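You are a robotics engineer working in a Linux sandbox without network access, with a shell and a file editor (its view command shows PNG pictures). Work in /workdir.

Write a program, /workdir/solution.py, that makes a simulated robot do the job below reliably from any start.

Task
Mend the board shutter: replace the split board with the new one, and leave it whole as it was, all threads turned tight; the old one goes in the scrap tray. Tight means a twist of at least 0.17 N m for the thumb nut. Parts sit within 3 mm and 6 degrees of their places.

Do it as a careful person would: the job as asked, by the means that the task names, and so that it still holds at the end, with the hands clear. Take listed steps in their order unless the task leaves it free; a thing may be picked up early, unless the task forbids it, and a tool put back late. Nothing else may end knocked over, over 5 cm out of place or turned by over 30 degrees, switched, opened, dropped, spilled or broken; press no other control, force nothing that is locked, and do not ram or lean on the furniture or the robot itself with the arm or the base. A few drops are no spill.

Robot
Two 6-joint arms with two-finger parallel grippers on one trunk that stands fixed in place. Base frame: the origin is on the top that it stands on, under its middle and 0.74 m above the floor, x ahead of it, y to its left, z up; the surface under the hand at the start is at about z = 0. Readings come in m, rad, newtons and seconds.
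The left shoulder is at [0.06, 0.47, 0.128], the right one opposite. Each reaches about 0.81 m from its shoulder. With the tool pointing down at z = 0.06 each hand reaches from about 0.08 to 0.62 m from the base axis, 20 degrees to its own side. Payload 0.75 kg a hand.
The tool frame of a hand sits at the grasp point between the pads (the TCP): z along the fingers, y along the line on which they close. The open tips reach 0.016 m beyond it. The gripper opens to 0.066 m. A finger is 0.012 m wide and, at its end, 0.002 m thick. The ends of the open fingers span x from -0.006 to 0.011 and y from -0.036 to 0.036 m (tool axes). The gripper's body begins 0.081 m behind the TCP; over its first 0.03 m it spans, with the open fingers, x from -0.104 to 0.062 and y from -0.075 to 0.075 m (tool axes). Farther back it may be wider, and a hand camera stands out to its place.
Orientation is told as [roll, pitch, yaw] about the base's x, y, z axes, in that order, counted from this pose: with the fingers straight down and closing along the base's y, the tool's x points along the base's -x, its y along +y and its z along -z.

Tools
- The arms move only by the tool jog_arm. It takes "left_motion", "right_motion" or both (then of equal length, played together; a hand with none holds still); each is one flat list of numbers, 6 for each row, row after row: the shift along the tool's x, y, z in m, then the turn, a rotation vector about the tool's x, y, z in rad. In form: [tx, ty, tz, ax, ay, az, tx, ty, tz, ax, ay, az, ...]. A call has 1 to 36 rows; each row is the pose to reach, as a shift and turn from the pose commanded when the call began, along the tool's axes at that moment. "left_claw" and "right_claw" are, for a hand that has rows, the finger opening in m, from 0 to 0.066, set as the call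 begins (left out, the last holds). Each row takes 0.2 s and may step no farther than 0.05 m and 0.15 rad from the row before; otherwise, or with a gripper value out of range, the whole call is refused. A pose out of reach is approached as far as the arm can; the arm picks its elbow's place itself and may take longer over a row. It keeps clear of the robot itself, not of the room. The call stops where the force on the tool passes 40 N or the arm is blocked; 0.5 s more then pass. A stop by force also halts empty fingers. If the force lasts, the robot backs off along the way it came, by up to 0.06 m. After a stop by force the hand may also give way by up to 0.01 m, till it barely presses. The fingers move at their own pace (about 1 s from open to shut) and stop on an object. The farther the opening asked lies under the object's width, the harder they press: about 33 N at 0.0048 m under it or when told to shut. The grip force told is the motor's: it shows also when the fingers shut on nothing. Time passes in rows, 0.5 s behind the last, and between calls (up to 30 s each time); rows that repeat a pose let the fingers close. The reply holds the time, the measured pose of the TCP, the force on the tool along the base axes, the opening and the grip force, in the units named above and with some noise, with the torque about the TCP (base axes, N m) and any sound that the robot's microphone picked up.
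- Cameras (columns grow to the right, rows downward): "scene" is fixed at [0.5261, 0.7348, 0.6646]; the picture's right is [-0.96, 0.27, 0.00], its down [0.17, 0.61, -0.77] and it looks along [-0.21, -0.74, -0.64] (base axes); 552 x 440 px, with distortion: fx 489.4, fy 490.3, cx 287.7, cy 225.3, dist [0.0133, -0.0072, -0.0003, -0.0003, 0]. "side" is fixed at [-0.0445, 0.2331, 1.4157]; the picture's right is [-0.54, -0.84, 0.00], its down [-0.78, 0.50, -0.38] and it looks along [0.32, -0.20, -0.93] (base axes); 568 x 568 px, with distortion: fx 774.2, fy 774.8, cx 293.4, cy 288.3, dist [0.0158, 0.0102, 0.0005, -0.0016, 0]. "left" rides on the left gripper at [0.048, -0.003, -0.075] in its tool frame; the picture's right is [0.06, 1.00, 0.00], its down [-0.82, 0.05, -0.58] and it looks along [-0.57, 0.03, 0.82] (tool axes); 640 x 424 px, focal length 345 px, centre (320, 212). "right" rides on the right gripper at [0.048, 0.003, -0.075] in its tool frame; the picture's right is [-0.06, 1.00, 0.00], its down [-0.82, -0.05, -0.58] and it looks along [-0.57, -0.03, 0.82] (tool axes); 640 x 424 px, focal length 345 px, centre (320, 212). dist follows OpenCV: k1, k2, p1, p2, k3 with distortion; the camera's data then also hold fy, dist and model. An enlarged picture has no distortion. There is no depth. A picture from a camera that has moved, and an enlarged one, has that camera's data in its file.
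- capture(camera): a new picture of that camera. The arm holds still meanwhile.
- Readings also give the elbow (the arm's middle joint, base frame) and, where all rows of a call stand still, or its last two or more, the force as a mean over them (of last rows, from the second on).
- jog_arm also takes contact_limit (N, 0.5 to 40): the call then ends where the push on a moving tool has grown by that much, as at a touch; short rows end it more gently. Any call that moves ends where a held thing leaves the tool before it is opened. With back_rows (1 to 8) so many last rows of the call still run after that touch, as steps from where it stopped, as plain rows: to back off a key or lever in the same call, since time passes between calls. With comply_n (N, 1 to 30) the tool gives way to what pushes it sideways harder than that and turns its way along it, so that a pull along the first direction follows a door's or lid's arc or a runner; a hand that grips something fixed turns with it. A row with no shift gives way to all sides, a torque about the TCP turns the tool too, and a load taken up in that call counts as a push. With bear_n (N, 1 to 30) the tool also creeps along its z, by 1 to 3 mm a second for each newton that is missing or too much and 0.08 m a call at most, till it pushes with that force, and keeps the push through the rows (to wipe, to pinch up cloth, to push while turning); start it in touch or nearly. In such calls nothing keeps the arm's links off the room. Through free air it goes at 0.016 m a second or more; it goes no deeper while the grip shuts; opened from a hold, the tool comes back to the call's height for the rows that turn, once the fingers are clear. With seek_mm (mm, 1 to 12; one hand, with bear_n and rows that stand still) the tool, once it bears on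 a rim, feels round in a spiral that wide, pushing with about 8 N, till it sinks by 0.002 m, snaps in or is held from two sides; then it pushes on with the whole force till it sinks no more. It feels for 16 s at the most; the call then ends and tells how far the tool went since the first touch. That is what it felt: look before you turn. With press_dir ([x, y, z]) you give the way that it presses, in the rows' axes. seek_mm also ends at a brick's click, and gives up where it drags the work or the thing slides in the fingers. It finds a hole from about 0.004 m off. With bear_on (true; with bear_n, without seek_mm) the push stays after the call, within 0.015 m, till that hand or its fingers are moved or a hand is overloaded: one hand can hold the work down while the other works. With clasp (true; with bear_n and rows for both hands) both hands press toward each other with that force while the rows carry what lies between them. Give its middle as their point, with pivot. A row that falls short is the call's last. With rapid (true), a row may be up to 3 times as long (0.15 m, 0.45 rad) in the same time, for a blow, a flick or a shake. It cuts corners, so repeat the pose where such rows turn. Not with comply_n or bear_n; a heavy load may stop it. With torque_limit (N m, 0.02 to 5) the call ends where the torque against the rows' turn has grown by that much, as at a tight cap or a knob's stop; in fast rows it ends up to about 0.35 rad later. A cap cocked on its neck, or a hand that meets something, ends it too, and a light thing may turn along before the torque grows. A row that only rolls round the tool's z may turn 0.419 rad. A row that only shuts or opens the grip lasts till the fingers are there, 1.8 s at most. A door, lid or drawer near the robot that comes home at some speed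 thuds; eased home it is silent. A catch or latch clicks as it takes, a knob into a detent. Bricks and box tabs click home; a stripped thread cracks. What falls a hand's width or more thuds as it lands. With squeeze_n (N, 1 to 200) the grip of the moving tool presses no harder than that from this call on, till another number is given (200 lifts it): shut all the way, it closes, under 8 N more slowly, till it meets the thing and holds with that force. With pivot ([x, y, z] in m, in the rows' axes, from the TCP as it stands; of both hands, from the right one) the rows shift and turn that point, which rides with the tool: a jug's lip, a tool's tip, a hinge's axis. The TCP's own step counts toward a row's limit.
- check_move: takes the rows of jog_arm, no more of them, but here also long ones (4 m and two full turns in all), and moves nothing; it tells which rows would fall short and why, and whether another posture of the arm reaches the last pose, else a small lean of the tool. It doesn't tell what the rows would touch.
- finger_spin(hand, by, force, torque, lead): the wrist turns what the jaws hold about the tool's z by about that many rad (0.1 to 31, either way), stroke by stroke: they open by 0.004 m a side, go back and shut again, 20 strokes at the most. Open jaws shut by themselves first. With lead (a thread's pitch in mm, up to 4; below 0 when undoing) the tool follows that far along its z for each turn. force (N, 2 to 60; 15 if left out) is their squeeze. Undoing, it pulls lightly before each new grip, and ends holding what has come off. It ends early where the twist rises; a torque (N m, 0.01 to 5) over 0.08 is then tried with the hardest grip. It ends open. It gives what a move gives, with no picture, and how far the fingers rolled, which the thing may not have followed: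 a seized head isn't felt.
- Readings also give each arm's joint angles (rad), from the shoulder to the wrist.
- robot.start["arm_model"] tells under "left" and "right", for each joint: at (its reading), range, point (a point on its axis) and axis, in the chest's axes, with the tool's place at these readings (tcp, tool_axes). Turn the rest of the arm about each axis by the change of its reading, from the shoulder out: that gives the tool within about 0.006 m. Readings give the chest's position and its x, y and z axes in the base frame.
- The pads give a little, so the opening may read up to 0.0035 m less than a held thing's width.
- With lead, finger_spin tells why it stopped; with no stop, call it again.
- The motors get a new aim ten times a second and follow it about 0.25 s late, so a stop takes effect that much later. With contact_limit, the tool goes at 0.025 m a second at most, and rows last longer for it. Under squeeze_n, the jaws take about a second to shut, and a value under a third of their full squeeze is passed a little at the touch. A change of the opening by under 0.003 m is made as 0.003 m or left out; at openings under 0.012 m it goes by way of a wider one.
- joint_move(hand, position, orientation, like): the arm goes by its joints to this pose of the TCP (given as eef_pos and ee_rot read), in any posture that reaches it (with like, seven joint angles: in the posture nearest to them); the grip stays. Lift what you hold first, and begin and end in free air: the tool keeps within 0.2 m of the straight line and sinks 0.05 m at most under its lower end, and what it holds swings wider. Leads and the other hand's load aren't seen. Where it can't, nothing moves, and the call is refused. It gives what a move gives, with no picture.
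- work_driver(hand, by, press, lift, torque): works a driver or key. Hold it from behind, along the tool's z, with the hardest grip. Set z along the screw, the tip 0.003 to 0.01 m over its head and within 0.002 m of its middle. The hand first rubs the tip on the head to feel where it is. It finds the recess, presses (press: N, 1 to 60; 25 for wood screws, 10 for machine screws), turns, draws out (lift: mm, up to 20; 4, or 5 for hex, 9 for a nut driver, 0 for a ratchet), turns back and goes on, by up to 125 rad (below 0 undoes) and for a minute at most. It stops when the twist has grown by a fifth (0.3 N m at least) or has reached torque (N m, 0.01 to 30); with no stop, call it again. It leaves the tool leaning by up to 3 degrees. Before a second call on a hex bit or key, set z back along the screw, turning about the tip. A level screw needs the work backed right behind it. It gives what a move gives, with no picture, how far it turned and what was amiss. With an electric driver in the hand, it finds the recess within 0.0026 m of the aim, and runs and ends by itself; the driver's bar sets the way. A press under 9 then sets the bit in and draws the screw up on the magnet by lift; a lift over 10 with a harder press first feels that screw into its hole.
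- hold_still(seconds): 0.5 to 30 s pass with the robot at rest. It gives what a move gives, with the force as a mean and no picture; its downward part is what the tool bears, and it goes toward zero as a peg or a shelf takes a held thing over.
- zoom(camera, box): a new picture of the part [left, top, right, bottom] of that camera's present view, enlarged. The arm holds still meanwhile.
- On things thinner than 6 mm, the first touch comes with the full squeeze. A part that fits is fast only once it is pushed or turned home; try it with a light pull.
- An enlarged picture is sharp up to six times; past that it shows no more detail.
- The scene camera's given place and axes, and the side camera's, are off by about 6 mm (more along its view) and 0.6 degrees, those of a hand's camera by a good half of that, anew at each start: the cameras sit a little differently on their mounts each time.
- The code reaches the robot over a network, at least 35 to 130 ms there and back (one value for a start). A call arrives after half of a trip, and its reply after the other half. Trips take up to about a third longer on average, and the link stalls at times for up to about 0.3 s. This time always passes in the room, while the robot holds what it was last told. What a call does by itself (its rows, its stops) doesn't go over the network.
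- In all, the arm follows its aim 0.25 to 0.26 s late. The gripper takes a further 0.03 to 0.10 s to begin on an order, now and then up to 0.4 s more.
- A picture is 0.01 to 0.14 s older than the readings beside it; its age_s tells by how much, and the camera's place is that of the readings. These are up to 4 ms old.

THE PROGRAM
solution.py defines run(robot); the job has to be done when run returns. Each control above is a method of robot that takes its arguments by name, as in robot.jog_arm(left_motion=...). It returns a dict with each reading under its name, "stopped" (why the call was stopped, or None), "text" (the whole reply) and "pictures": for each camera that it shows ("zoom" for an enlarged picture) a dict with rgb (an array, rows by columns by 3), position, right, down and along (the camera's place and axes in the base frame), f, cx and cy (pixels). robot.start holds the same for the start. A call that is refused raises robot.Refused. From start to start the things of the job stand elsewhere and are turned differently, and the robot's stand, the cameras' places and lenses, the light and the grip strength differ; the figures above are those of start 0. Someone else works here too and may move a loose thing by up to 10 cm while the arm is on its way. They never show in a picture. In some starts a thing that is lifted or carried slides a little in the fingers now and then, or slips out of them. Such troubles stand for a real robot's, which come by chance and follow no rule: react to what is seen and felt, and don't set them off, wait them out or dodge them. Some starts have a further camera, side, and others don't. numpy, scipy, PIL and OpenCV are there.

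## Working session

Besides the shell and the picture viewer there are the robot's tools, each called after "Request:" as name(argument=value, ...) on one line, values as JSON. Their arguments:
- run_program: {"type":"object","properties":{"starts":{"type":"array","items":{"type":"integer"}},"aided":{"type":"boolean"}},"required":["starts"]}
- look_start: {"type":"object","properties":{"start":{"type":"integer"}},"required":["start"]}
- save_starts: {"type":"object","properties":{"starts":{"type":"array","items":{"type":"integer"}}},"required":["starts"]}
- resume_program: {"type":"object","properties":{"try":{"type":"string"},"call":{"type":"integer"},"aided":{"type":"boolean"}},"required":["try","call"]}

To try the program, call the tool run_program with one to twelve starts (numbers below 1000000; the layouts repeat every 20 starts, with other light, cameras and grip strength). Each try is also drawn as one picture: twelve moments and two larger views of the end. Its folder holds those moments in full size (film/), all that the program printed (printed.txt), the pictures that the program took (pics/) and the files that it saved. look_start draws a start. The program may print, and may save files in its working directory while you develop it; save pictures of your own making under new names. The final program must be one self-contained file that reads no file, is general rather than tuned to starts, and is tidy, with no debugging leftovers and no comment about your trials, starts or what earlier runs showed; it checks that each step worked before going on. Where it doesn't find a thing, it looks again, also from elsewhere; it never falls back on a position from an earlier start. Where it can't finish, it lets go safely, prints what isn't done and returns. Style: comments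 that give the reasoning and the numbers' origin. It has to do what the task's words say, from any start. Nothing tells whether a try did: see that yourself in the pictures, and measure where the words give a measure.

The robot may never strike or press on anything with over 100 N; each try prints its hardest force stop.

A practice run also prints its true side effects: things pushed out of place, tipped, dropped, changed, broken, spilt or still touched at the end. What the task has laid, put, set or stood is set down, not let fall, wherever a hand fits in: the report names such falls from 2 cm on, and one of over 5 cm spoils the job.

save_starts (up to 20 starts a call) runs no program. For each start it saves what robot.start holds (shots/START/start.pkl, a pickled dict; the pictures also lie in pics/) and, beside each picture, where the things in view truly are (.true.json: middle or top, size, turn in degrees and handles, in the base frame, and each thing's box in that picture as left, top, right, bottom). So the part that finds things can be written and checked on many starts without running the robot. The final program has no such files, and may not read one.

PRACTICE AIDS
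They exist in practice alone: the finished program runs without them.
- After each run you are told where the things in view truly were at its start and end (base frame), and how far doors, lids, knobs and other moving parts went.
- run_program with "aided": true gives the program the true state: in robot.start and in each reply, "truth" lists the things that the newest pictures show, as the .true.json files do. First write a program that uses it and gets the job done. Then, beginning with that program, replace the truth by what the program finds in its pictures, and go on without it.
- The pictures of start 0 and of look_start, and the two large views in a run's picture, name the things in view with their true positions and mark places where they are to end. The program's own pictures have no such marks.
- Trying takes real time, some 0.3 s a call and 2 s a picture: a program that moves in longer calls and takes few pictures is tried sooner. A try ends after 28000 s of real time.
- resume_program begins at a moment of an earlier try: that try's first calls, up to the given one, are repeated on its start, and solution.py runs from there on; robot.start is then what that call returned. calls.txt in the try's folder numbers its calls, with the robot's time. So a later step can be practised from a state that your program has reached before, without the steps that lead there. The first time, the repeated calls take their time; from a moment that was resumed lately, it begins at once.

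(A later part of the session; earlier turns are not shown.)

View /workdir/v/t72.png

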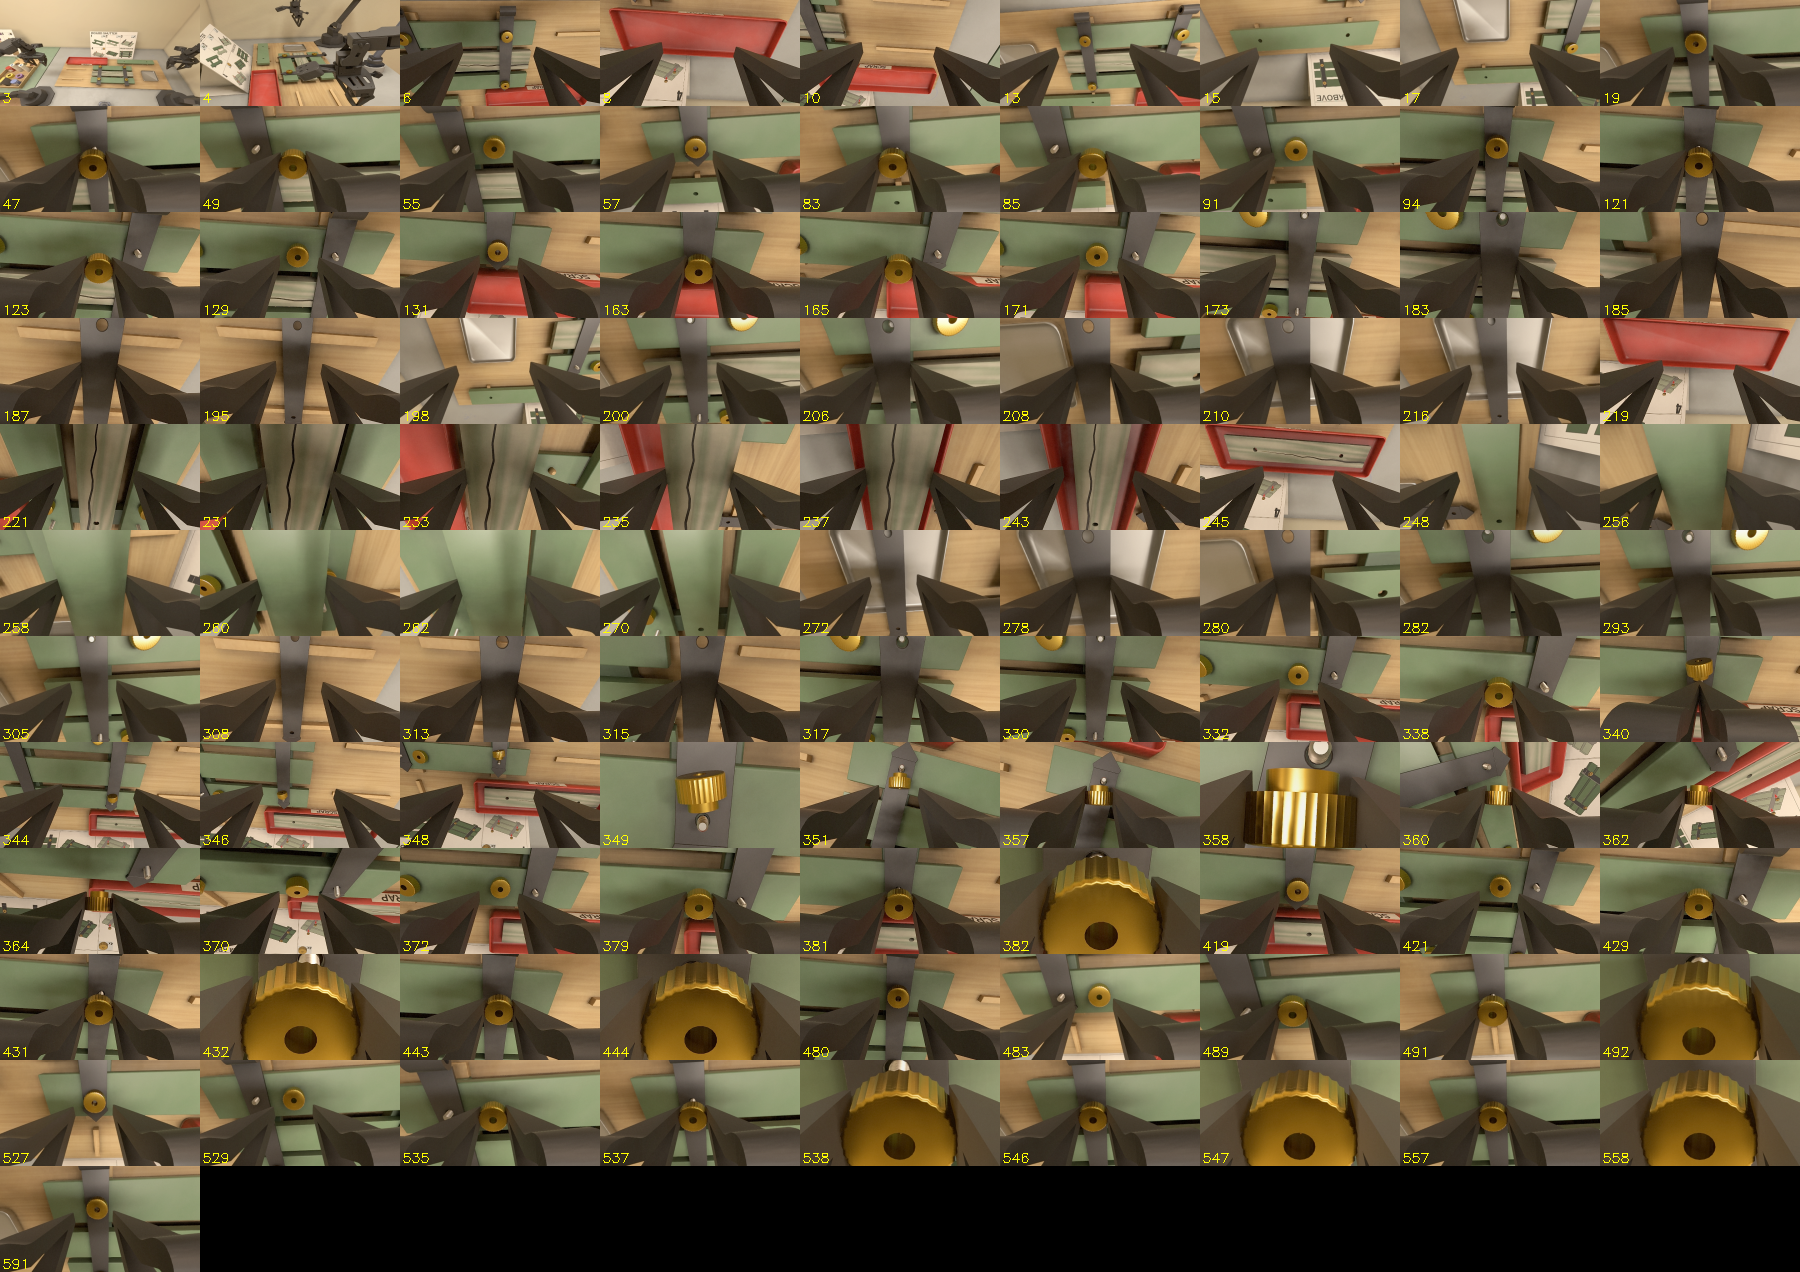

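View /workdir/v/t80.png

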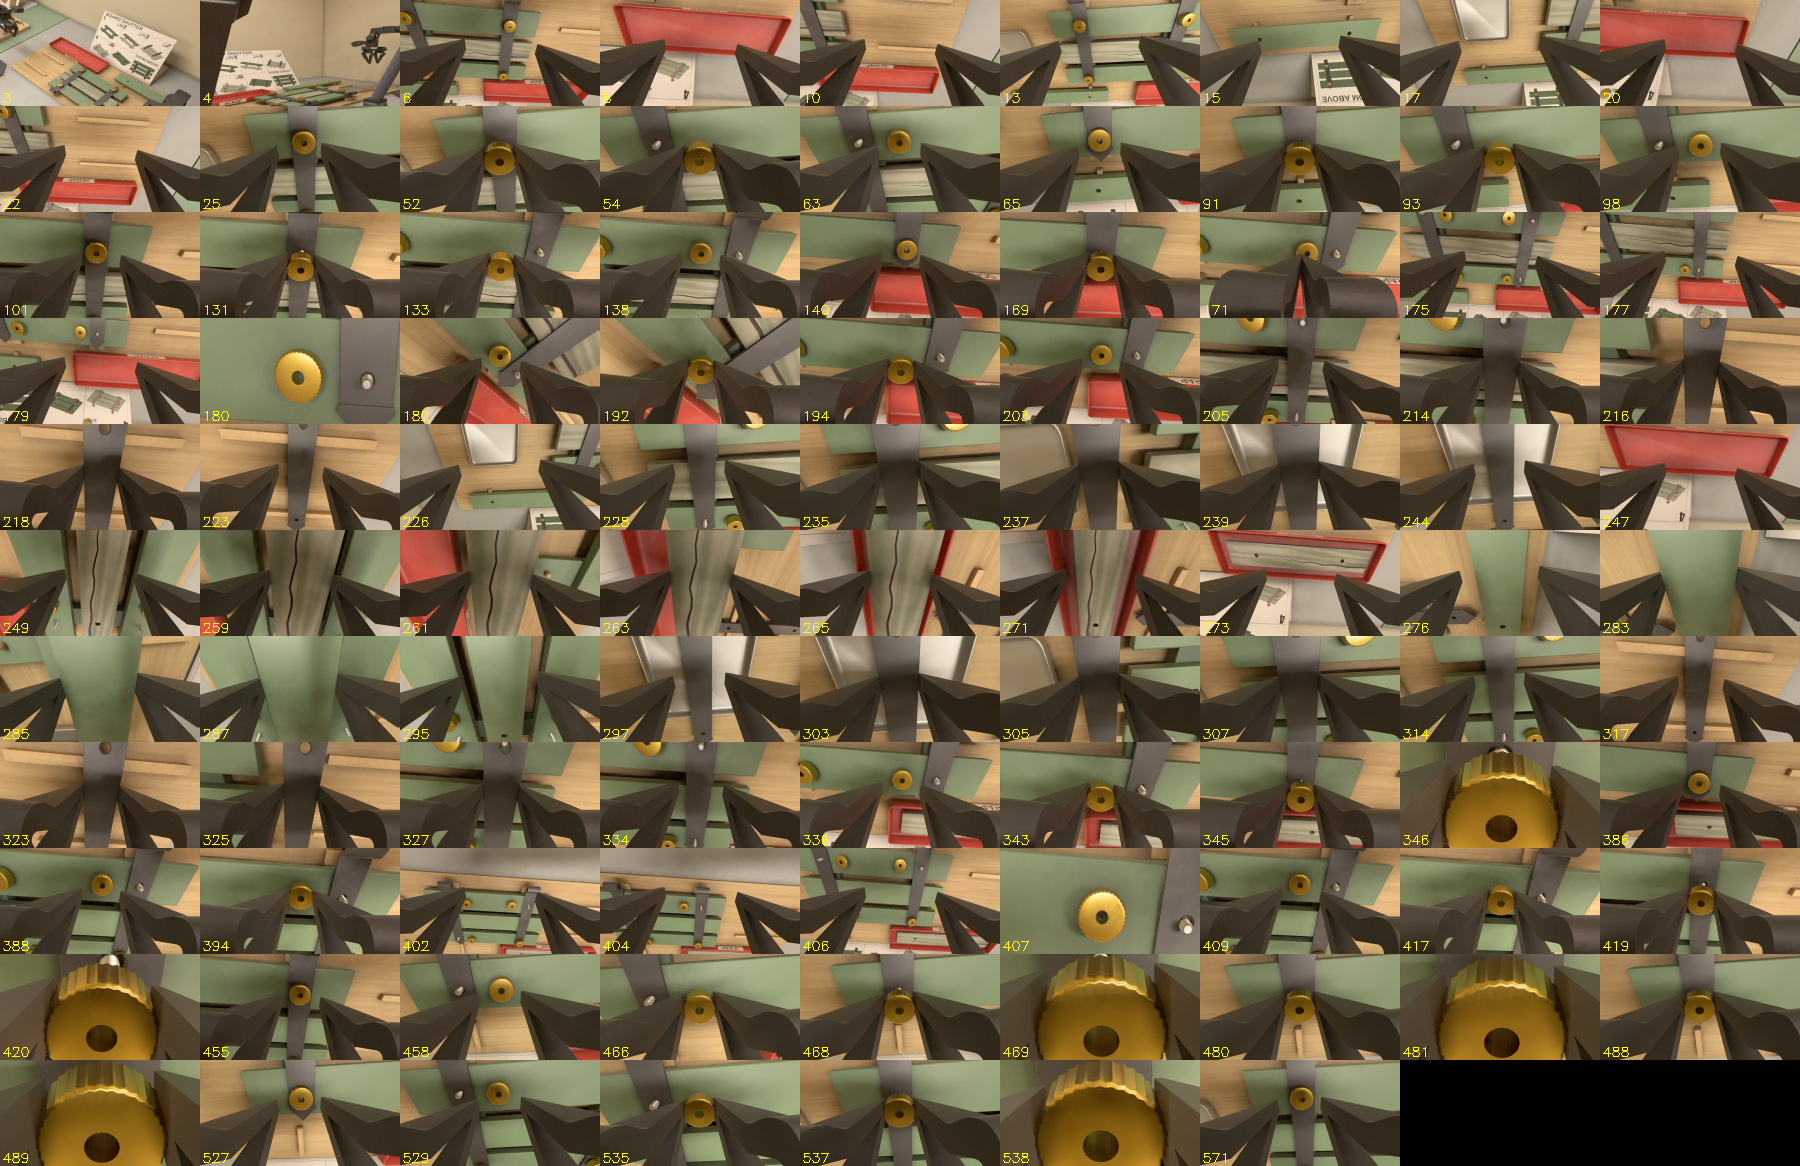

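View /workdir/v/t77.png

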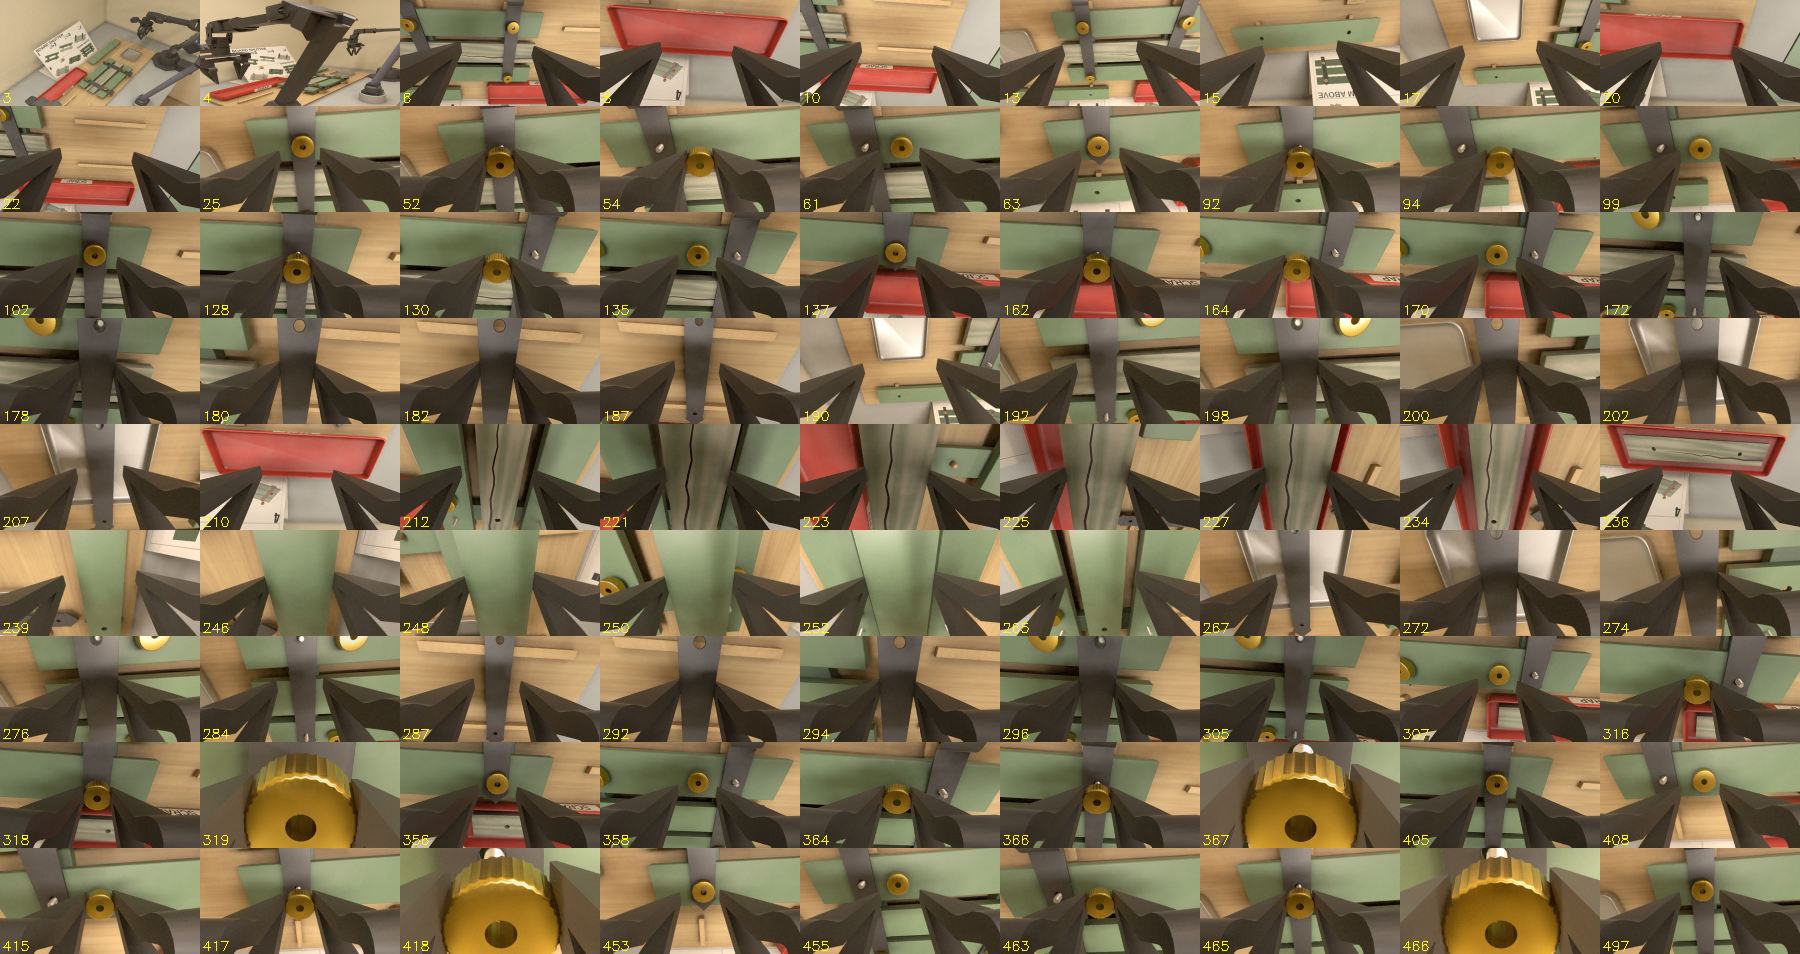

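```bash
cd /workdir; awk '$1>=319 && $1<=356 {printf "%s:%.1f ", $1, $2-p} {p=$2}' runs/037_start77/calls.txt; echo; echo; awk '$1>=367 && $1<=405 {printf "%s:%.1f ", $1, $2-p} {p=$2}' runs/037_start77/calls.txt; echo; grep -n "def creep" -A14 dev/arm.py; grep -n "def roll" -A22 dev/arm.py
```

```text
319:0.2 320:1.5 321:1.3 322:1.2 323:1.8 324:1.1 325:3.3 326:0.8 327:3.9 328:1.3 329:1.2 330:4.1 331:3.8 332:1.3 333:1.2 334:4.0 335:3.9 336:4.2 337:3.9 338:3.8 339:3.9 340:1.3 341:4.8 342:4.3 343:4.0 344:3.9 345:1.4 346:6.5 347:1.3 348:1.2 349:1.3 350:1.2 351:0.8 352:1.7 353:1.2 354:1.3 355:2.2 356:0.2 

367:0.2 368:1.7 369:1.3 370:1.3 371:1.2 372:1.2 373:1.3 374:1.2 375:1.8 376:3.5 377:0.8 378:3.9 379:4.4 380:3.9 381:3.8 382:3.9 383:1.2 384:4.7 385:3.9 386:1.3 387:4.0 388:3.9 389:1.3 390:4.7 391:3.8 392:3.7 393:1.4 394:3.9 395:1.2 396:2.8 397:1.2 398:1.2 399:1.3 400:0.8 401:1.5 402:1.2 403:1.3 404:2.2 405:0.2 
331:    def creep(self, angle):
332-        """Aim the last joint a little farther, and wait, so that the torque is read as a mean."""
333-        self.jog([self.q + self.lead + (0, 0, 0, 0, 0, angle * self.chain.spin)] * 3, touching=True)
334-
335-    def set_fingers(self, claw):
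336-        self.jog([self.q + self.lead], claw)
325:    def roll(self, twist, claw=None, stride=0.41, **options):
326-        """Set the fingers, then turn the last joint alone to this twist."""
327-        q, angle = self.q + self.lead, (twist - self.twist) * self.chain.spin
328-        n = int(abs(angle) / stride) + 1
329-        return self.jog([q + (0, 0, 0, 0, 0, angle * i / n) for i in range(claw is None, n + 1)], claw, **options)
330-
331-    def creep(self, angle):
332-        """Aim the last joint a little farther, and wait, so that the torque is read as a mean."""
333-        self.jog([self.q + self.lead + (0, 0, 0, 0, 0, angle * self.chain.spin)] * 3, touching=True)
334-
335-    def set_fingers(self, claw):
336-        self.jog([self.q + self.lead], claw)
```

View /workdir/v/t79.png

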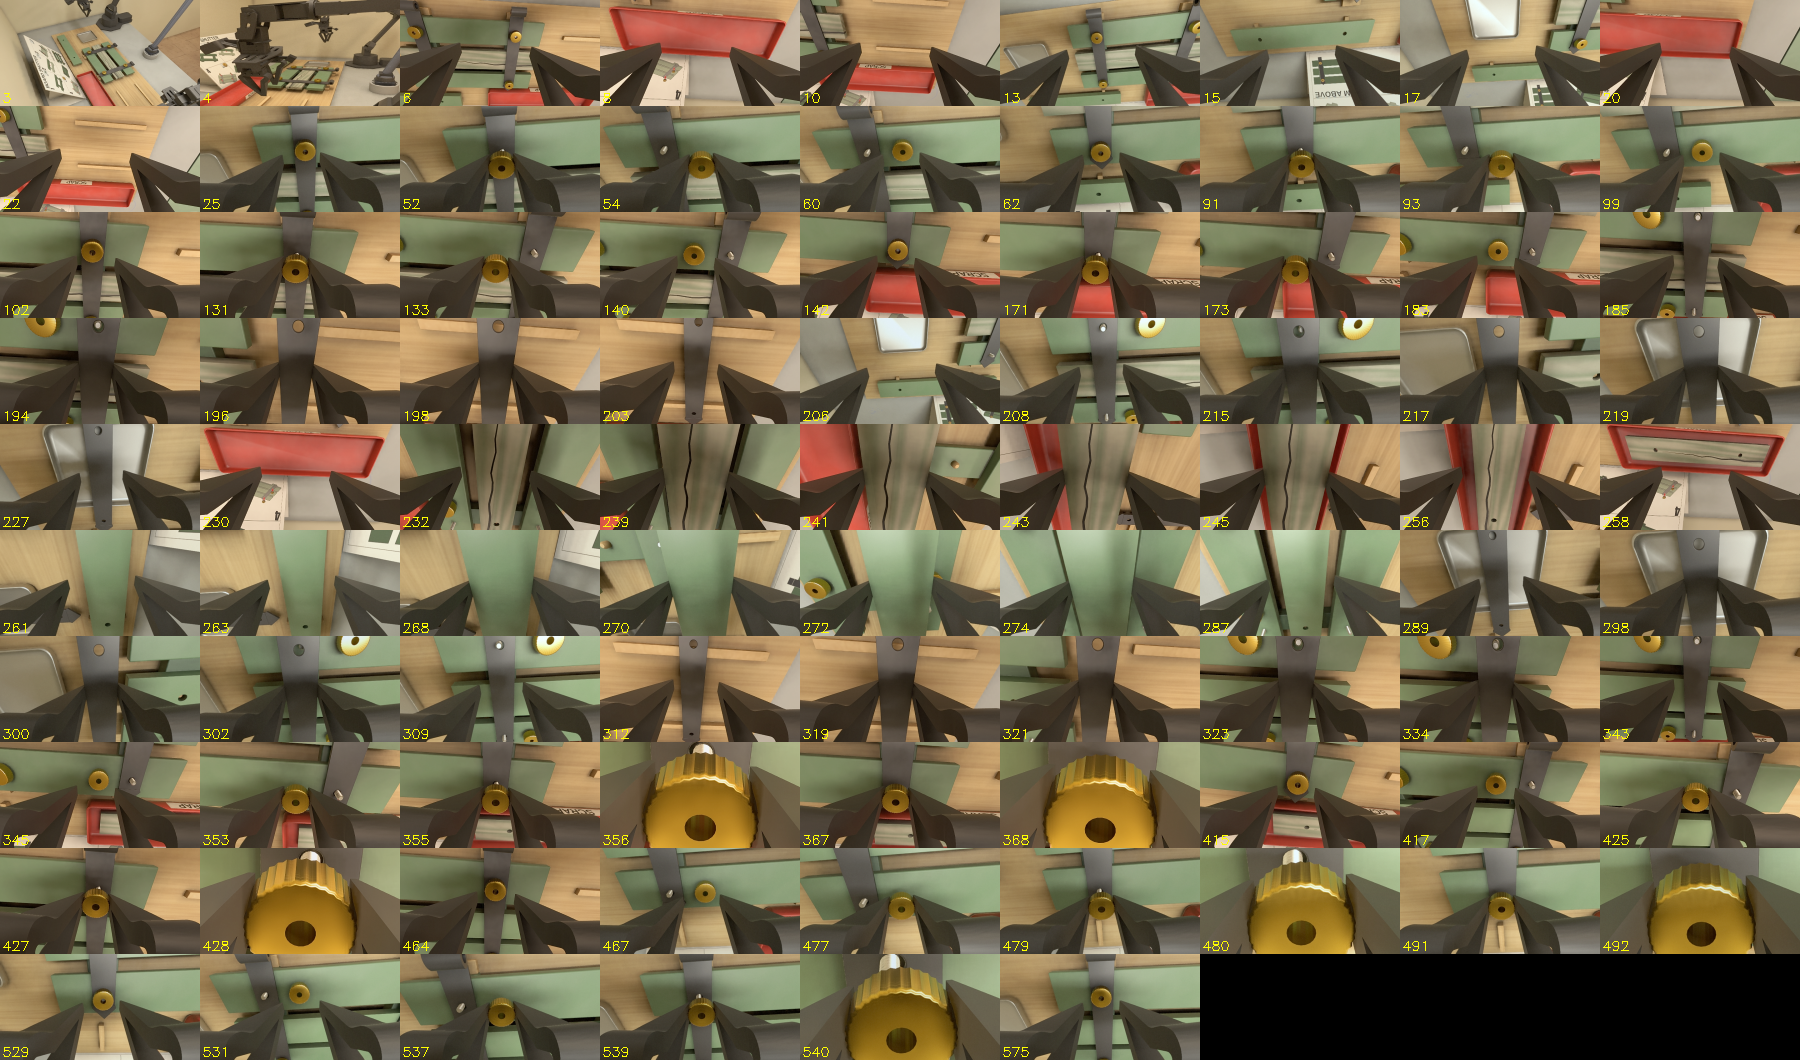

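View /workdir/v/t78.png

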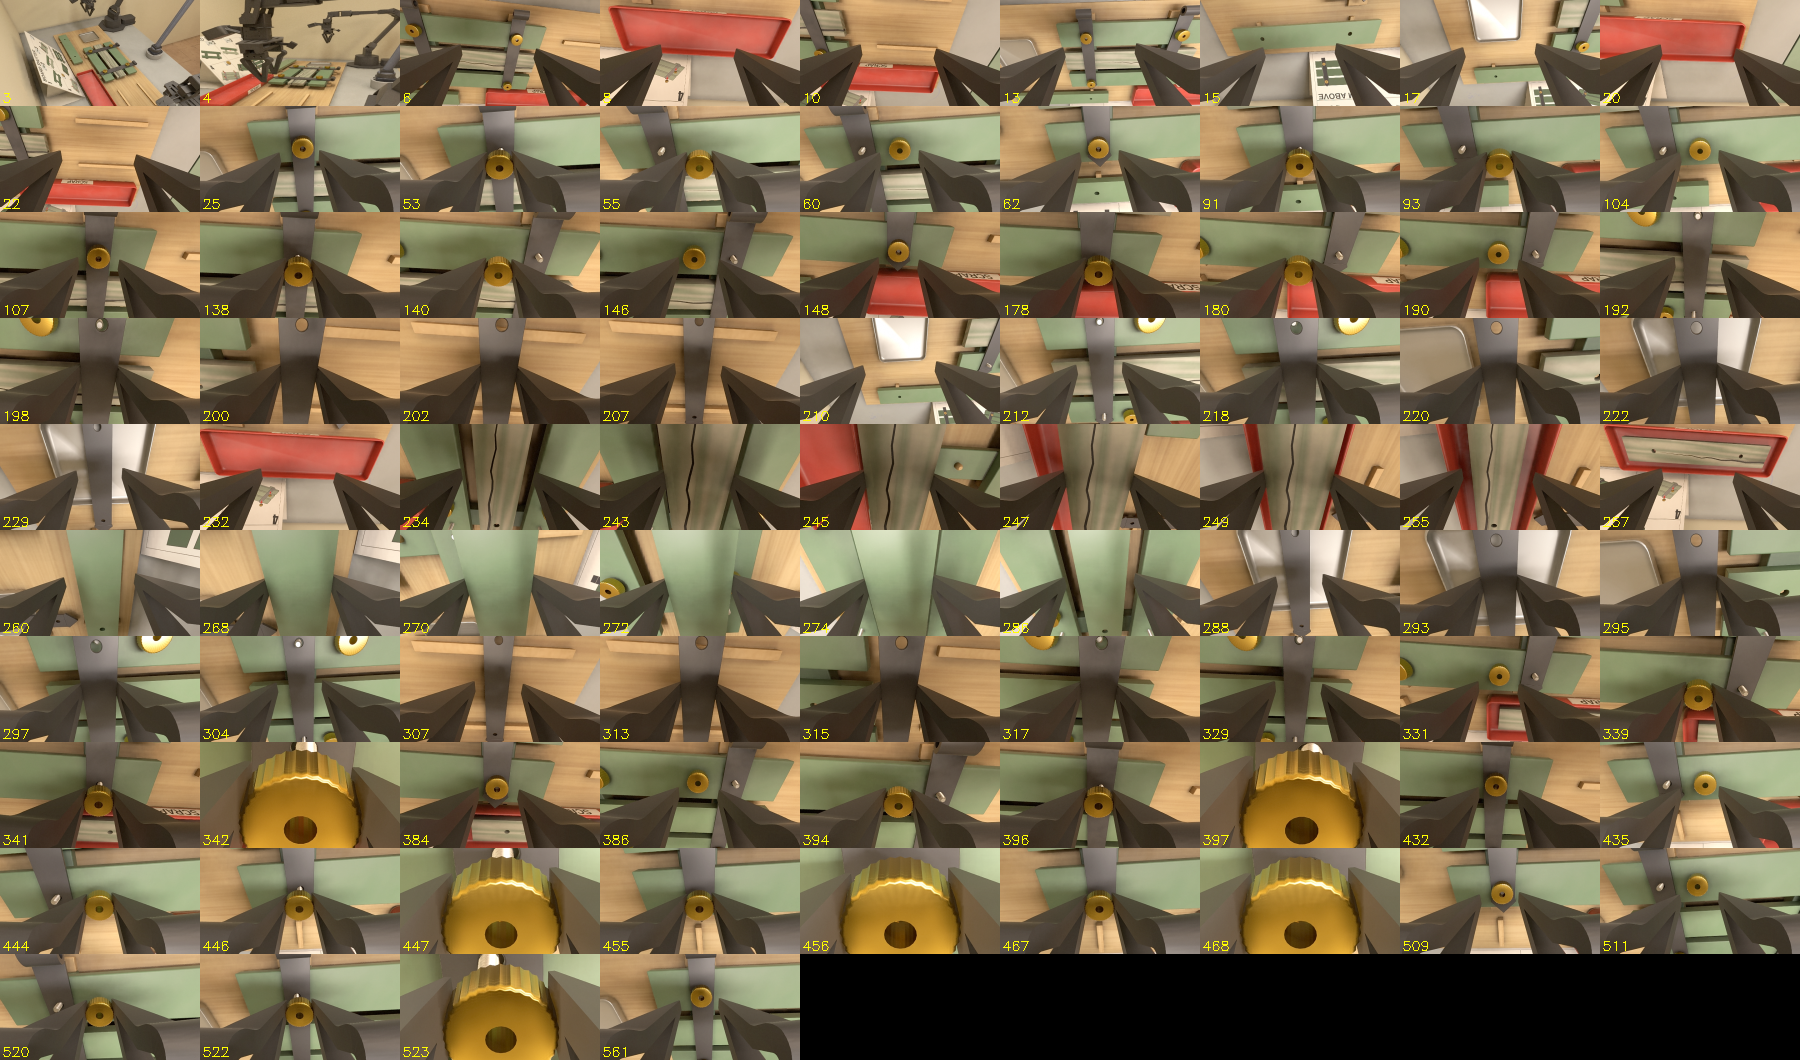

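```bash
cd /workdir; cat > solution.py <<'E'
def run(robot):
    r = robot.start
    print('at the last creep', r['time'], r['left_ft_torque'], r['left_finger_gap'], r['left_eef_pos'])
    r = robot.hold_still(seconds=2)
    print('held still', r['left_ft_torque'], r['left_finger_gap'])
E
```

```text
(no output)
```

Request:
resume_program(try="037_start77", call=350)

```text
start 77: the program ran to its end; ended at 819 s after 1 calls; force stops 0; side effects: bs nut1 is still touched; picture: runs/038_start77/film.png
truly, at the start (base frame, m): new board middle [0.471, -0.275, 0.031], turned -90.0 degrees; strap hinge middle [0.289, 0.05, 0.053], turned -90.0 degrees; strap hinge middle [0.289, -0.16, 0.053], turned -90.0 degrees; thumb nut middle [0.229, 0.05, 0.056], turned -90.0 degrees; thumb nut middle [0.371, 0.05, 0.056], turned -90.0 degrees; thumb nut middle [0.229, -0.16, 0.056], turned -90.0 degrees; thumb nut middle [0.371, -0.16, 0.056], turned -90.0 degrees; split board middle [0.3, -0.055, 0.037], turned -90.0 degrees; scrap top [0.47, 0.18, 0.016], turned -90.0 degrees; board shutter middle [0.3, -0.055, 0.036], turned -90.0 degrees; scrap tray middle [0.47, 0.18, 0.027], turned -90.0 degrees; repair jig board middle [0.346, -0.055, 0.012], turned -90.0 degrees; nut dish middle [0.3, -0.365, 0.019], turned -90.0 degrees; leaflet middle [0.626, -0.055, 0.133], turned -90.0 degrees
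truly, at the end (base frame, m): new board middle [0.3, -0.055, 0.037], turned -90.0 degrees; strap hinge middle [0.289, 0.05, 0.053], turned -90.0 degrees; strap hinge middle [0.288, -0.16, 0.053], turned -90.0 degrees; thumb nut middle [0.228, 0.004, 0.052], turned -111.0 degrees; thumb nut middle [0.371, 0.051, 0.056], turned 149.0 degrees; thumb nut middle [0.23, -0.116, 0.052], turned -115.0 degrees; thumb nut middle [0.373, -0.112, 0.052], turned -115.0 degrees; split board middle [0.468, 0.179, 0.023], turned -90.0 degrees; scrap top [0.47, 0.18, 0.016], turned -90.0 degrees; repair jig board middle [0.346, -0.055, 0.012], turned -90.0 degrees; board shutter middle [0.3, -0.054, 0.036], turned -90.0 degrees; scrap tray middle [0.47, 0.18, 0.027], turned -90.0 degrees; nut dish middle [0.3, -0.365, 0.019], turned -90.0 degrees; leaflet middle [0.626, -0.055, 0.133], turned -90.0 degrees
at the last creep 816.8 [0.01, -0.16, 0.38] 0.0224 [0.3701, 0.0489, 0.069]
held still [-0.08, -0.06, 0.18] 0.0224
```

```bash
cd /workdir; cp solution_v6.py solution.py; cmp solution.py runs/037_start82/solution.py && echo restored
```

```text
restored
```

View /workdir/v/t73.png

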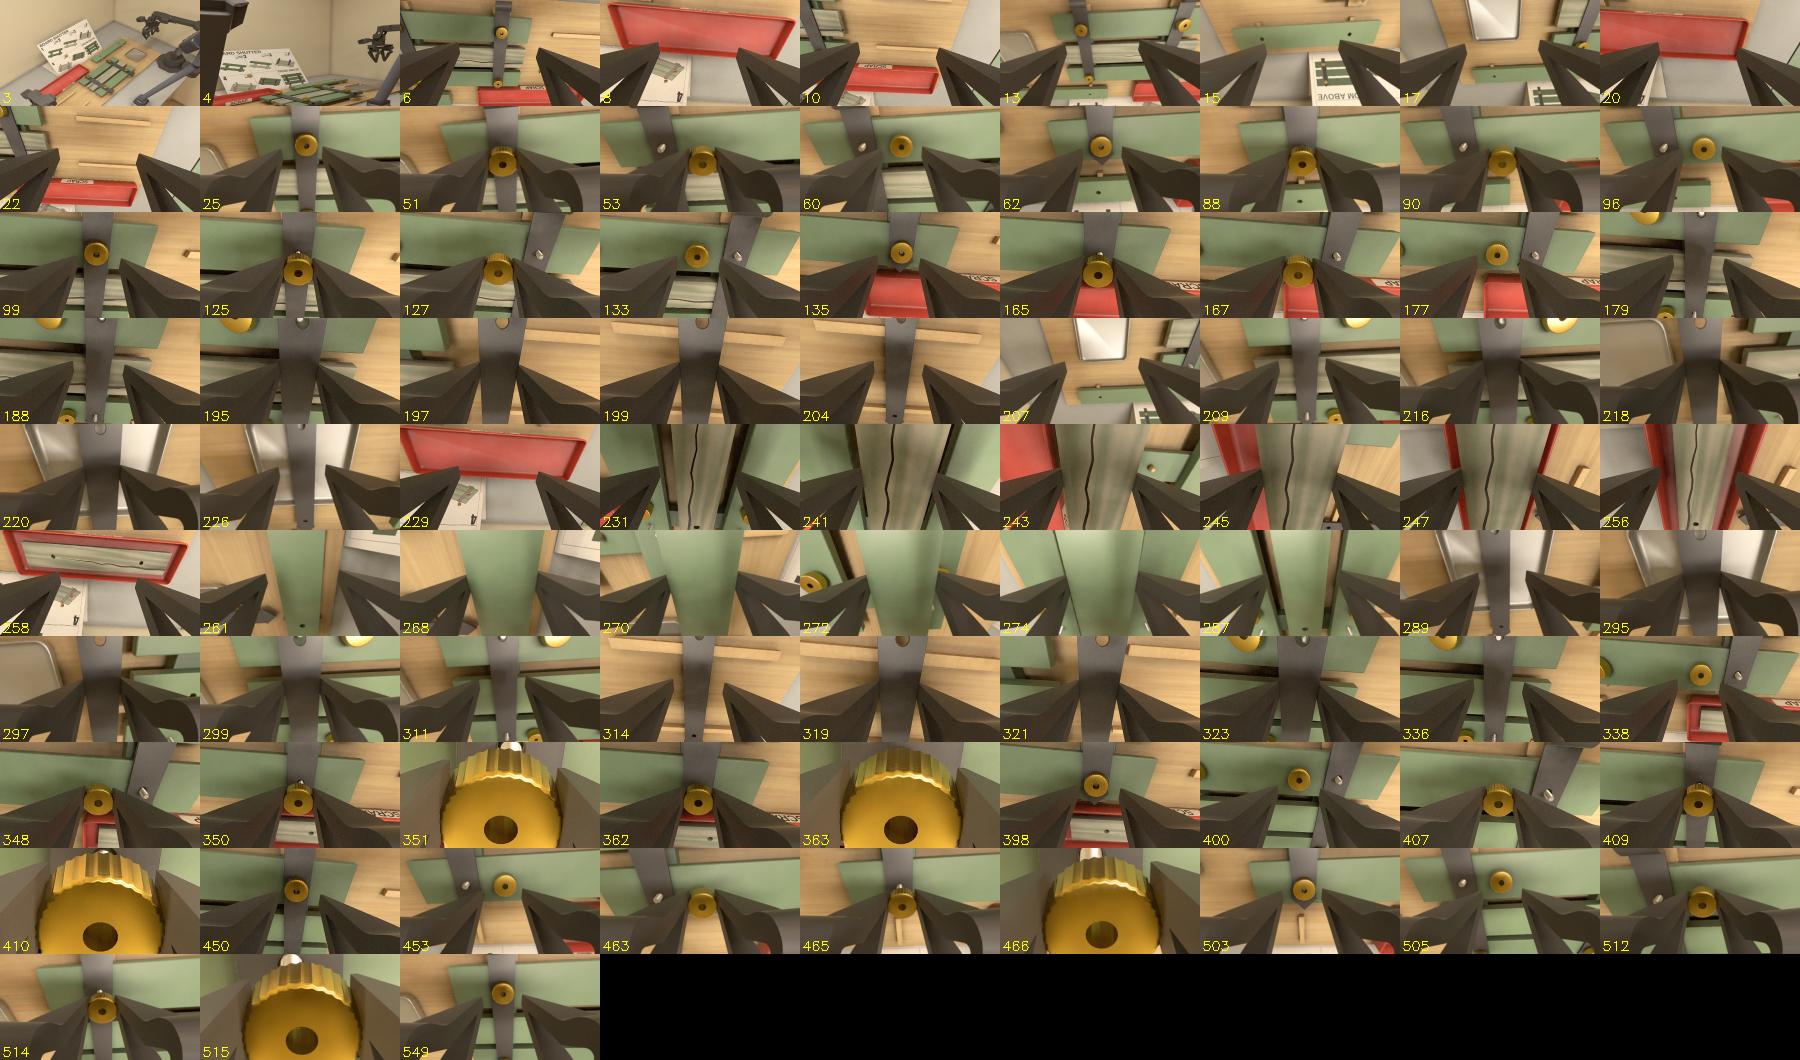

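View /workdir/v/t75.png

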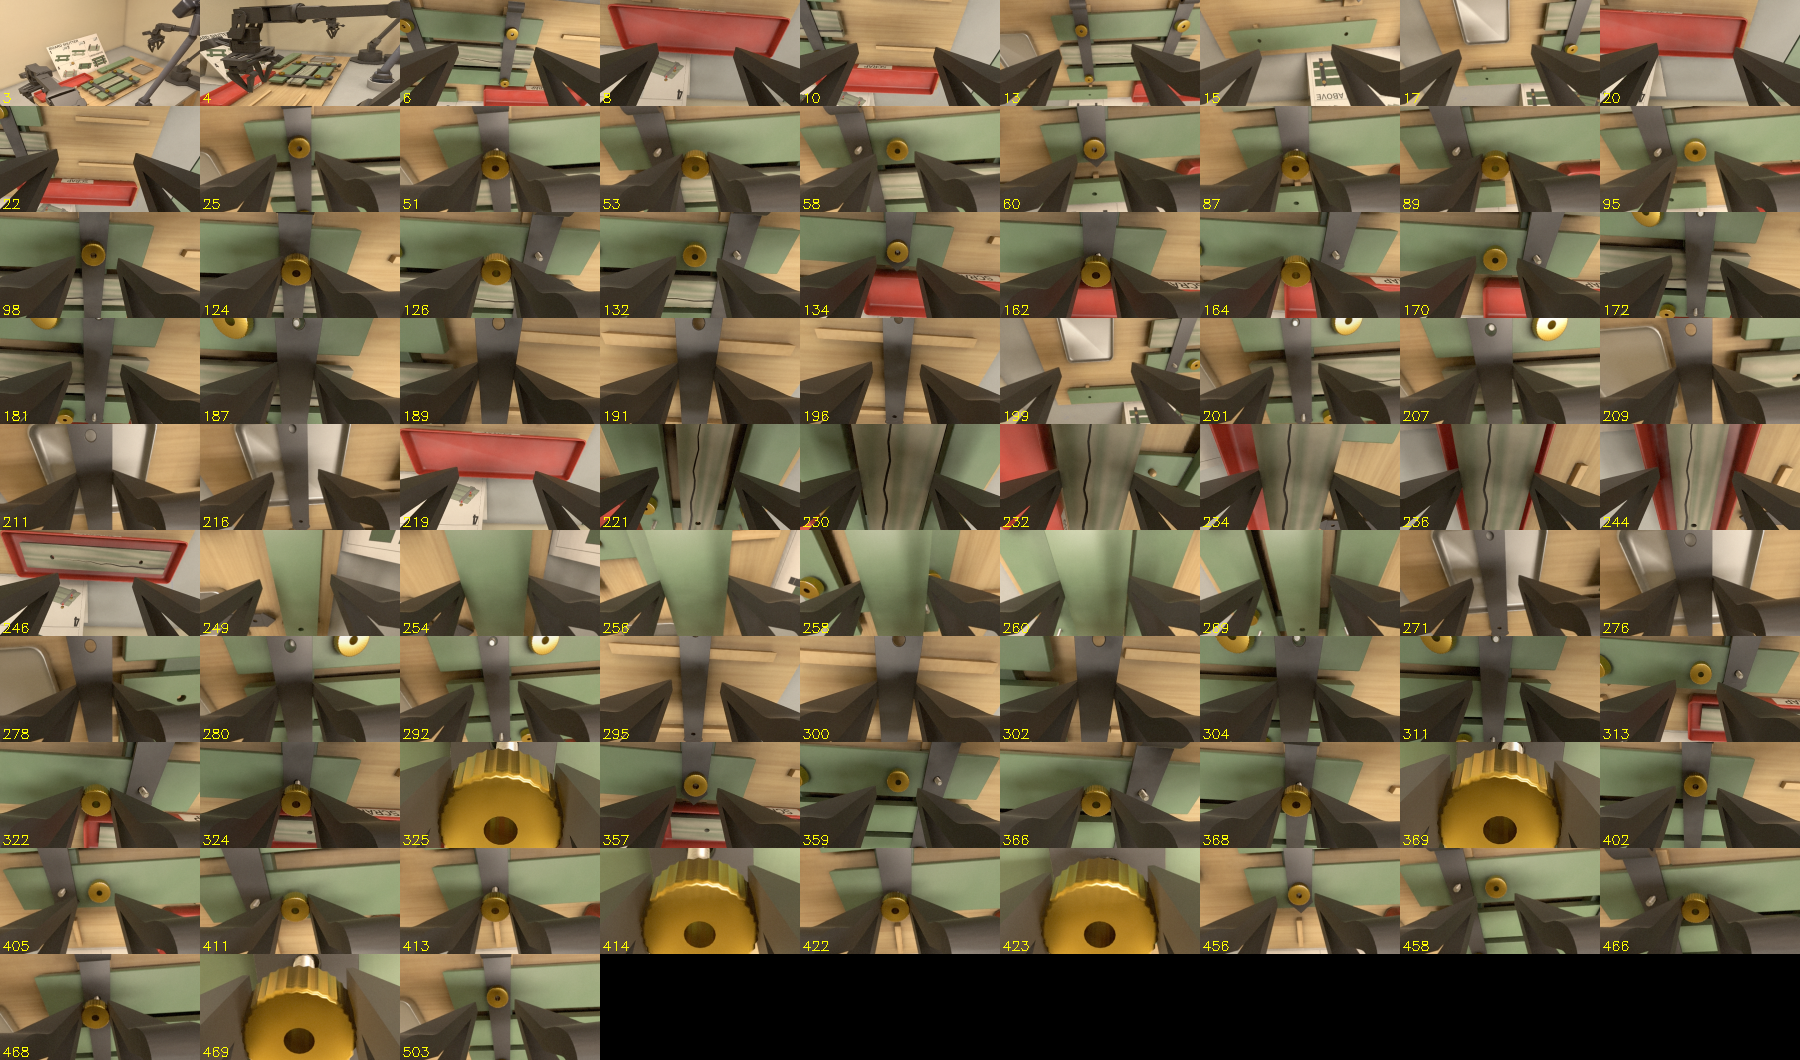

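View /workdir/runs/037_start80/film.png

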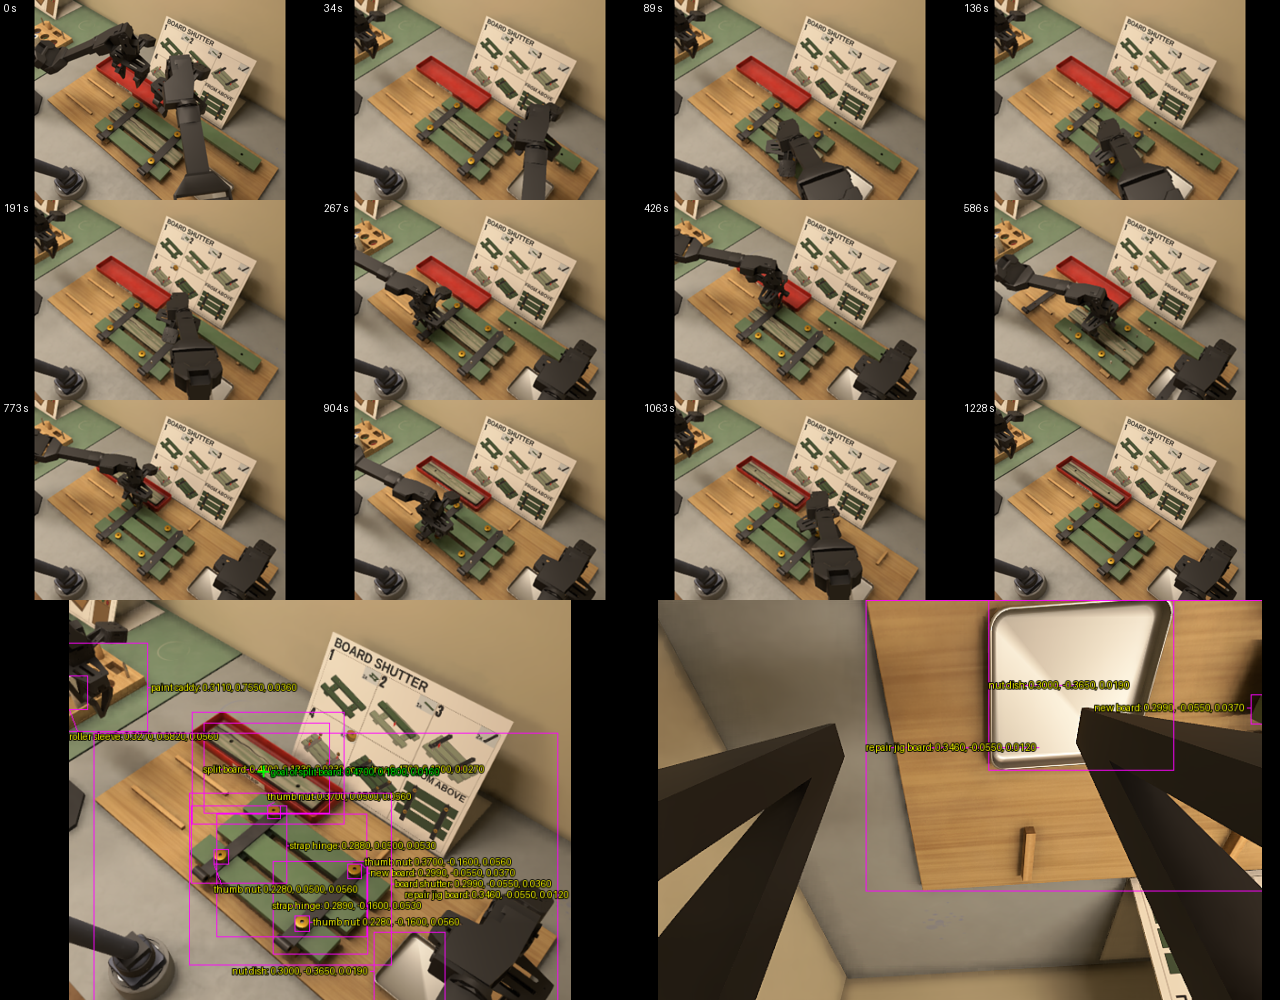

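```bash
cd /workdir; cmp solution.py runs/037_start71/solution.py && echo "same as tried"; sed -n 1,22p solution.py; echo ...; tail -24 solution.py; echo ----; grep -n -i -E "trial|earlier run|start [0-9]|starts|practice|truth|debug|TODO|\bopen\(|pickle|json" solution.py; grep -n "print(" solution.py; grep -n "^import\|^from" solution.py
```

```text
same as tried
"""Mend the board shutter: take off the four thumb nuts and the two straps, lay the split board in the scrap tray,
fit the new board over the dowels, put the straps back over their studs, and screw the nuts down tight.

The arms are soft, and their readings are millimetres and degrees off, while the holes have under a millimetre of
play. So every picture from a hand is matched, edge by edge, to the two sound boards; that tells where the hand
truly is, and an error model of each arm is learnt from it. The same picture tells how a part sits in the fingers.
After each step a picture has to show the part where it belongs. One that has slipped or been moved is looked for,
and taken up anew. Lengths are in m, angles in rad.
"""
import numpy as np
import cv2
from scipy.spatial.transform import Rotation

MM = 0.001
DEG = np.pi / 180
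DOWN = np.diag([-1.0, 1.0, -1.0])  # tool axes with the fingers straight down, closing along y


class Trouble(Exception):
    """A step can't be finished."""


...
                self.set_down(arm)
            except (Trouble, Lost):
                self.put_down(arm)
        if self.frame.T is not None:
            self.fly(arm, self.rest_pose(arm), OPEN)


def run(robot):
    job = Job(robot)
    troubles = (Trouble, Lost, robot.Refused, np.linalg.LinAlgError)
    steps = job.steps()
    try:
        while steps:
            _, step, *parts = steps[0]
            step(*parts)
            del steps[0]
        print('The shutter is mended, and the split board lies in the scrap tray.')
    except troubles as why:
        print('Stopped: %s. Not done: %s.' % (why, '; '.join(what for what, *_ in steps)))
    for arm in job.arms:
        try:
            job.withdraw(arm)
        except troubles as why:
            print('The %s hand could not be taken clear: %s.' % (arm.side, why))
----
774:    """One arm. All poses are true ones in the job's frame: the gap between reading and truth is modelled as joint
1679:        print('The shutter is mended, and the split board lies in the scrap tray.')
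1681:        print('Stopped: %s. Not done: %s.' % (why, '; '.join(what for what, *_ in steps)))
1686:            print('The %s hand could not be taken clear: %s.' % (arm.side, why))
10:import numpy as np
11:import cv2
12:from scipy.spatial.transform import Rotation
```

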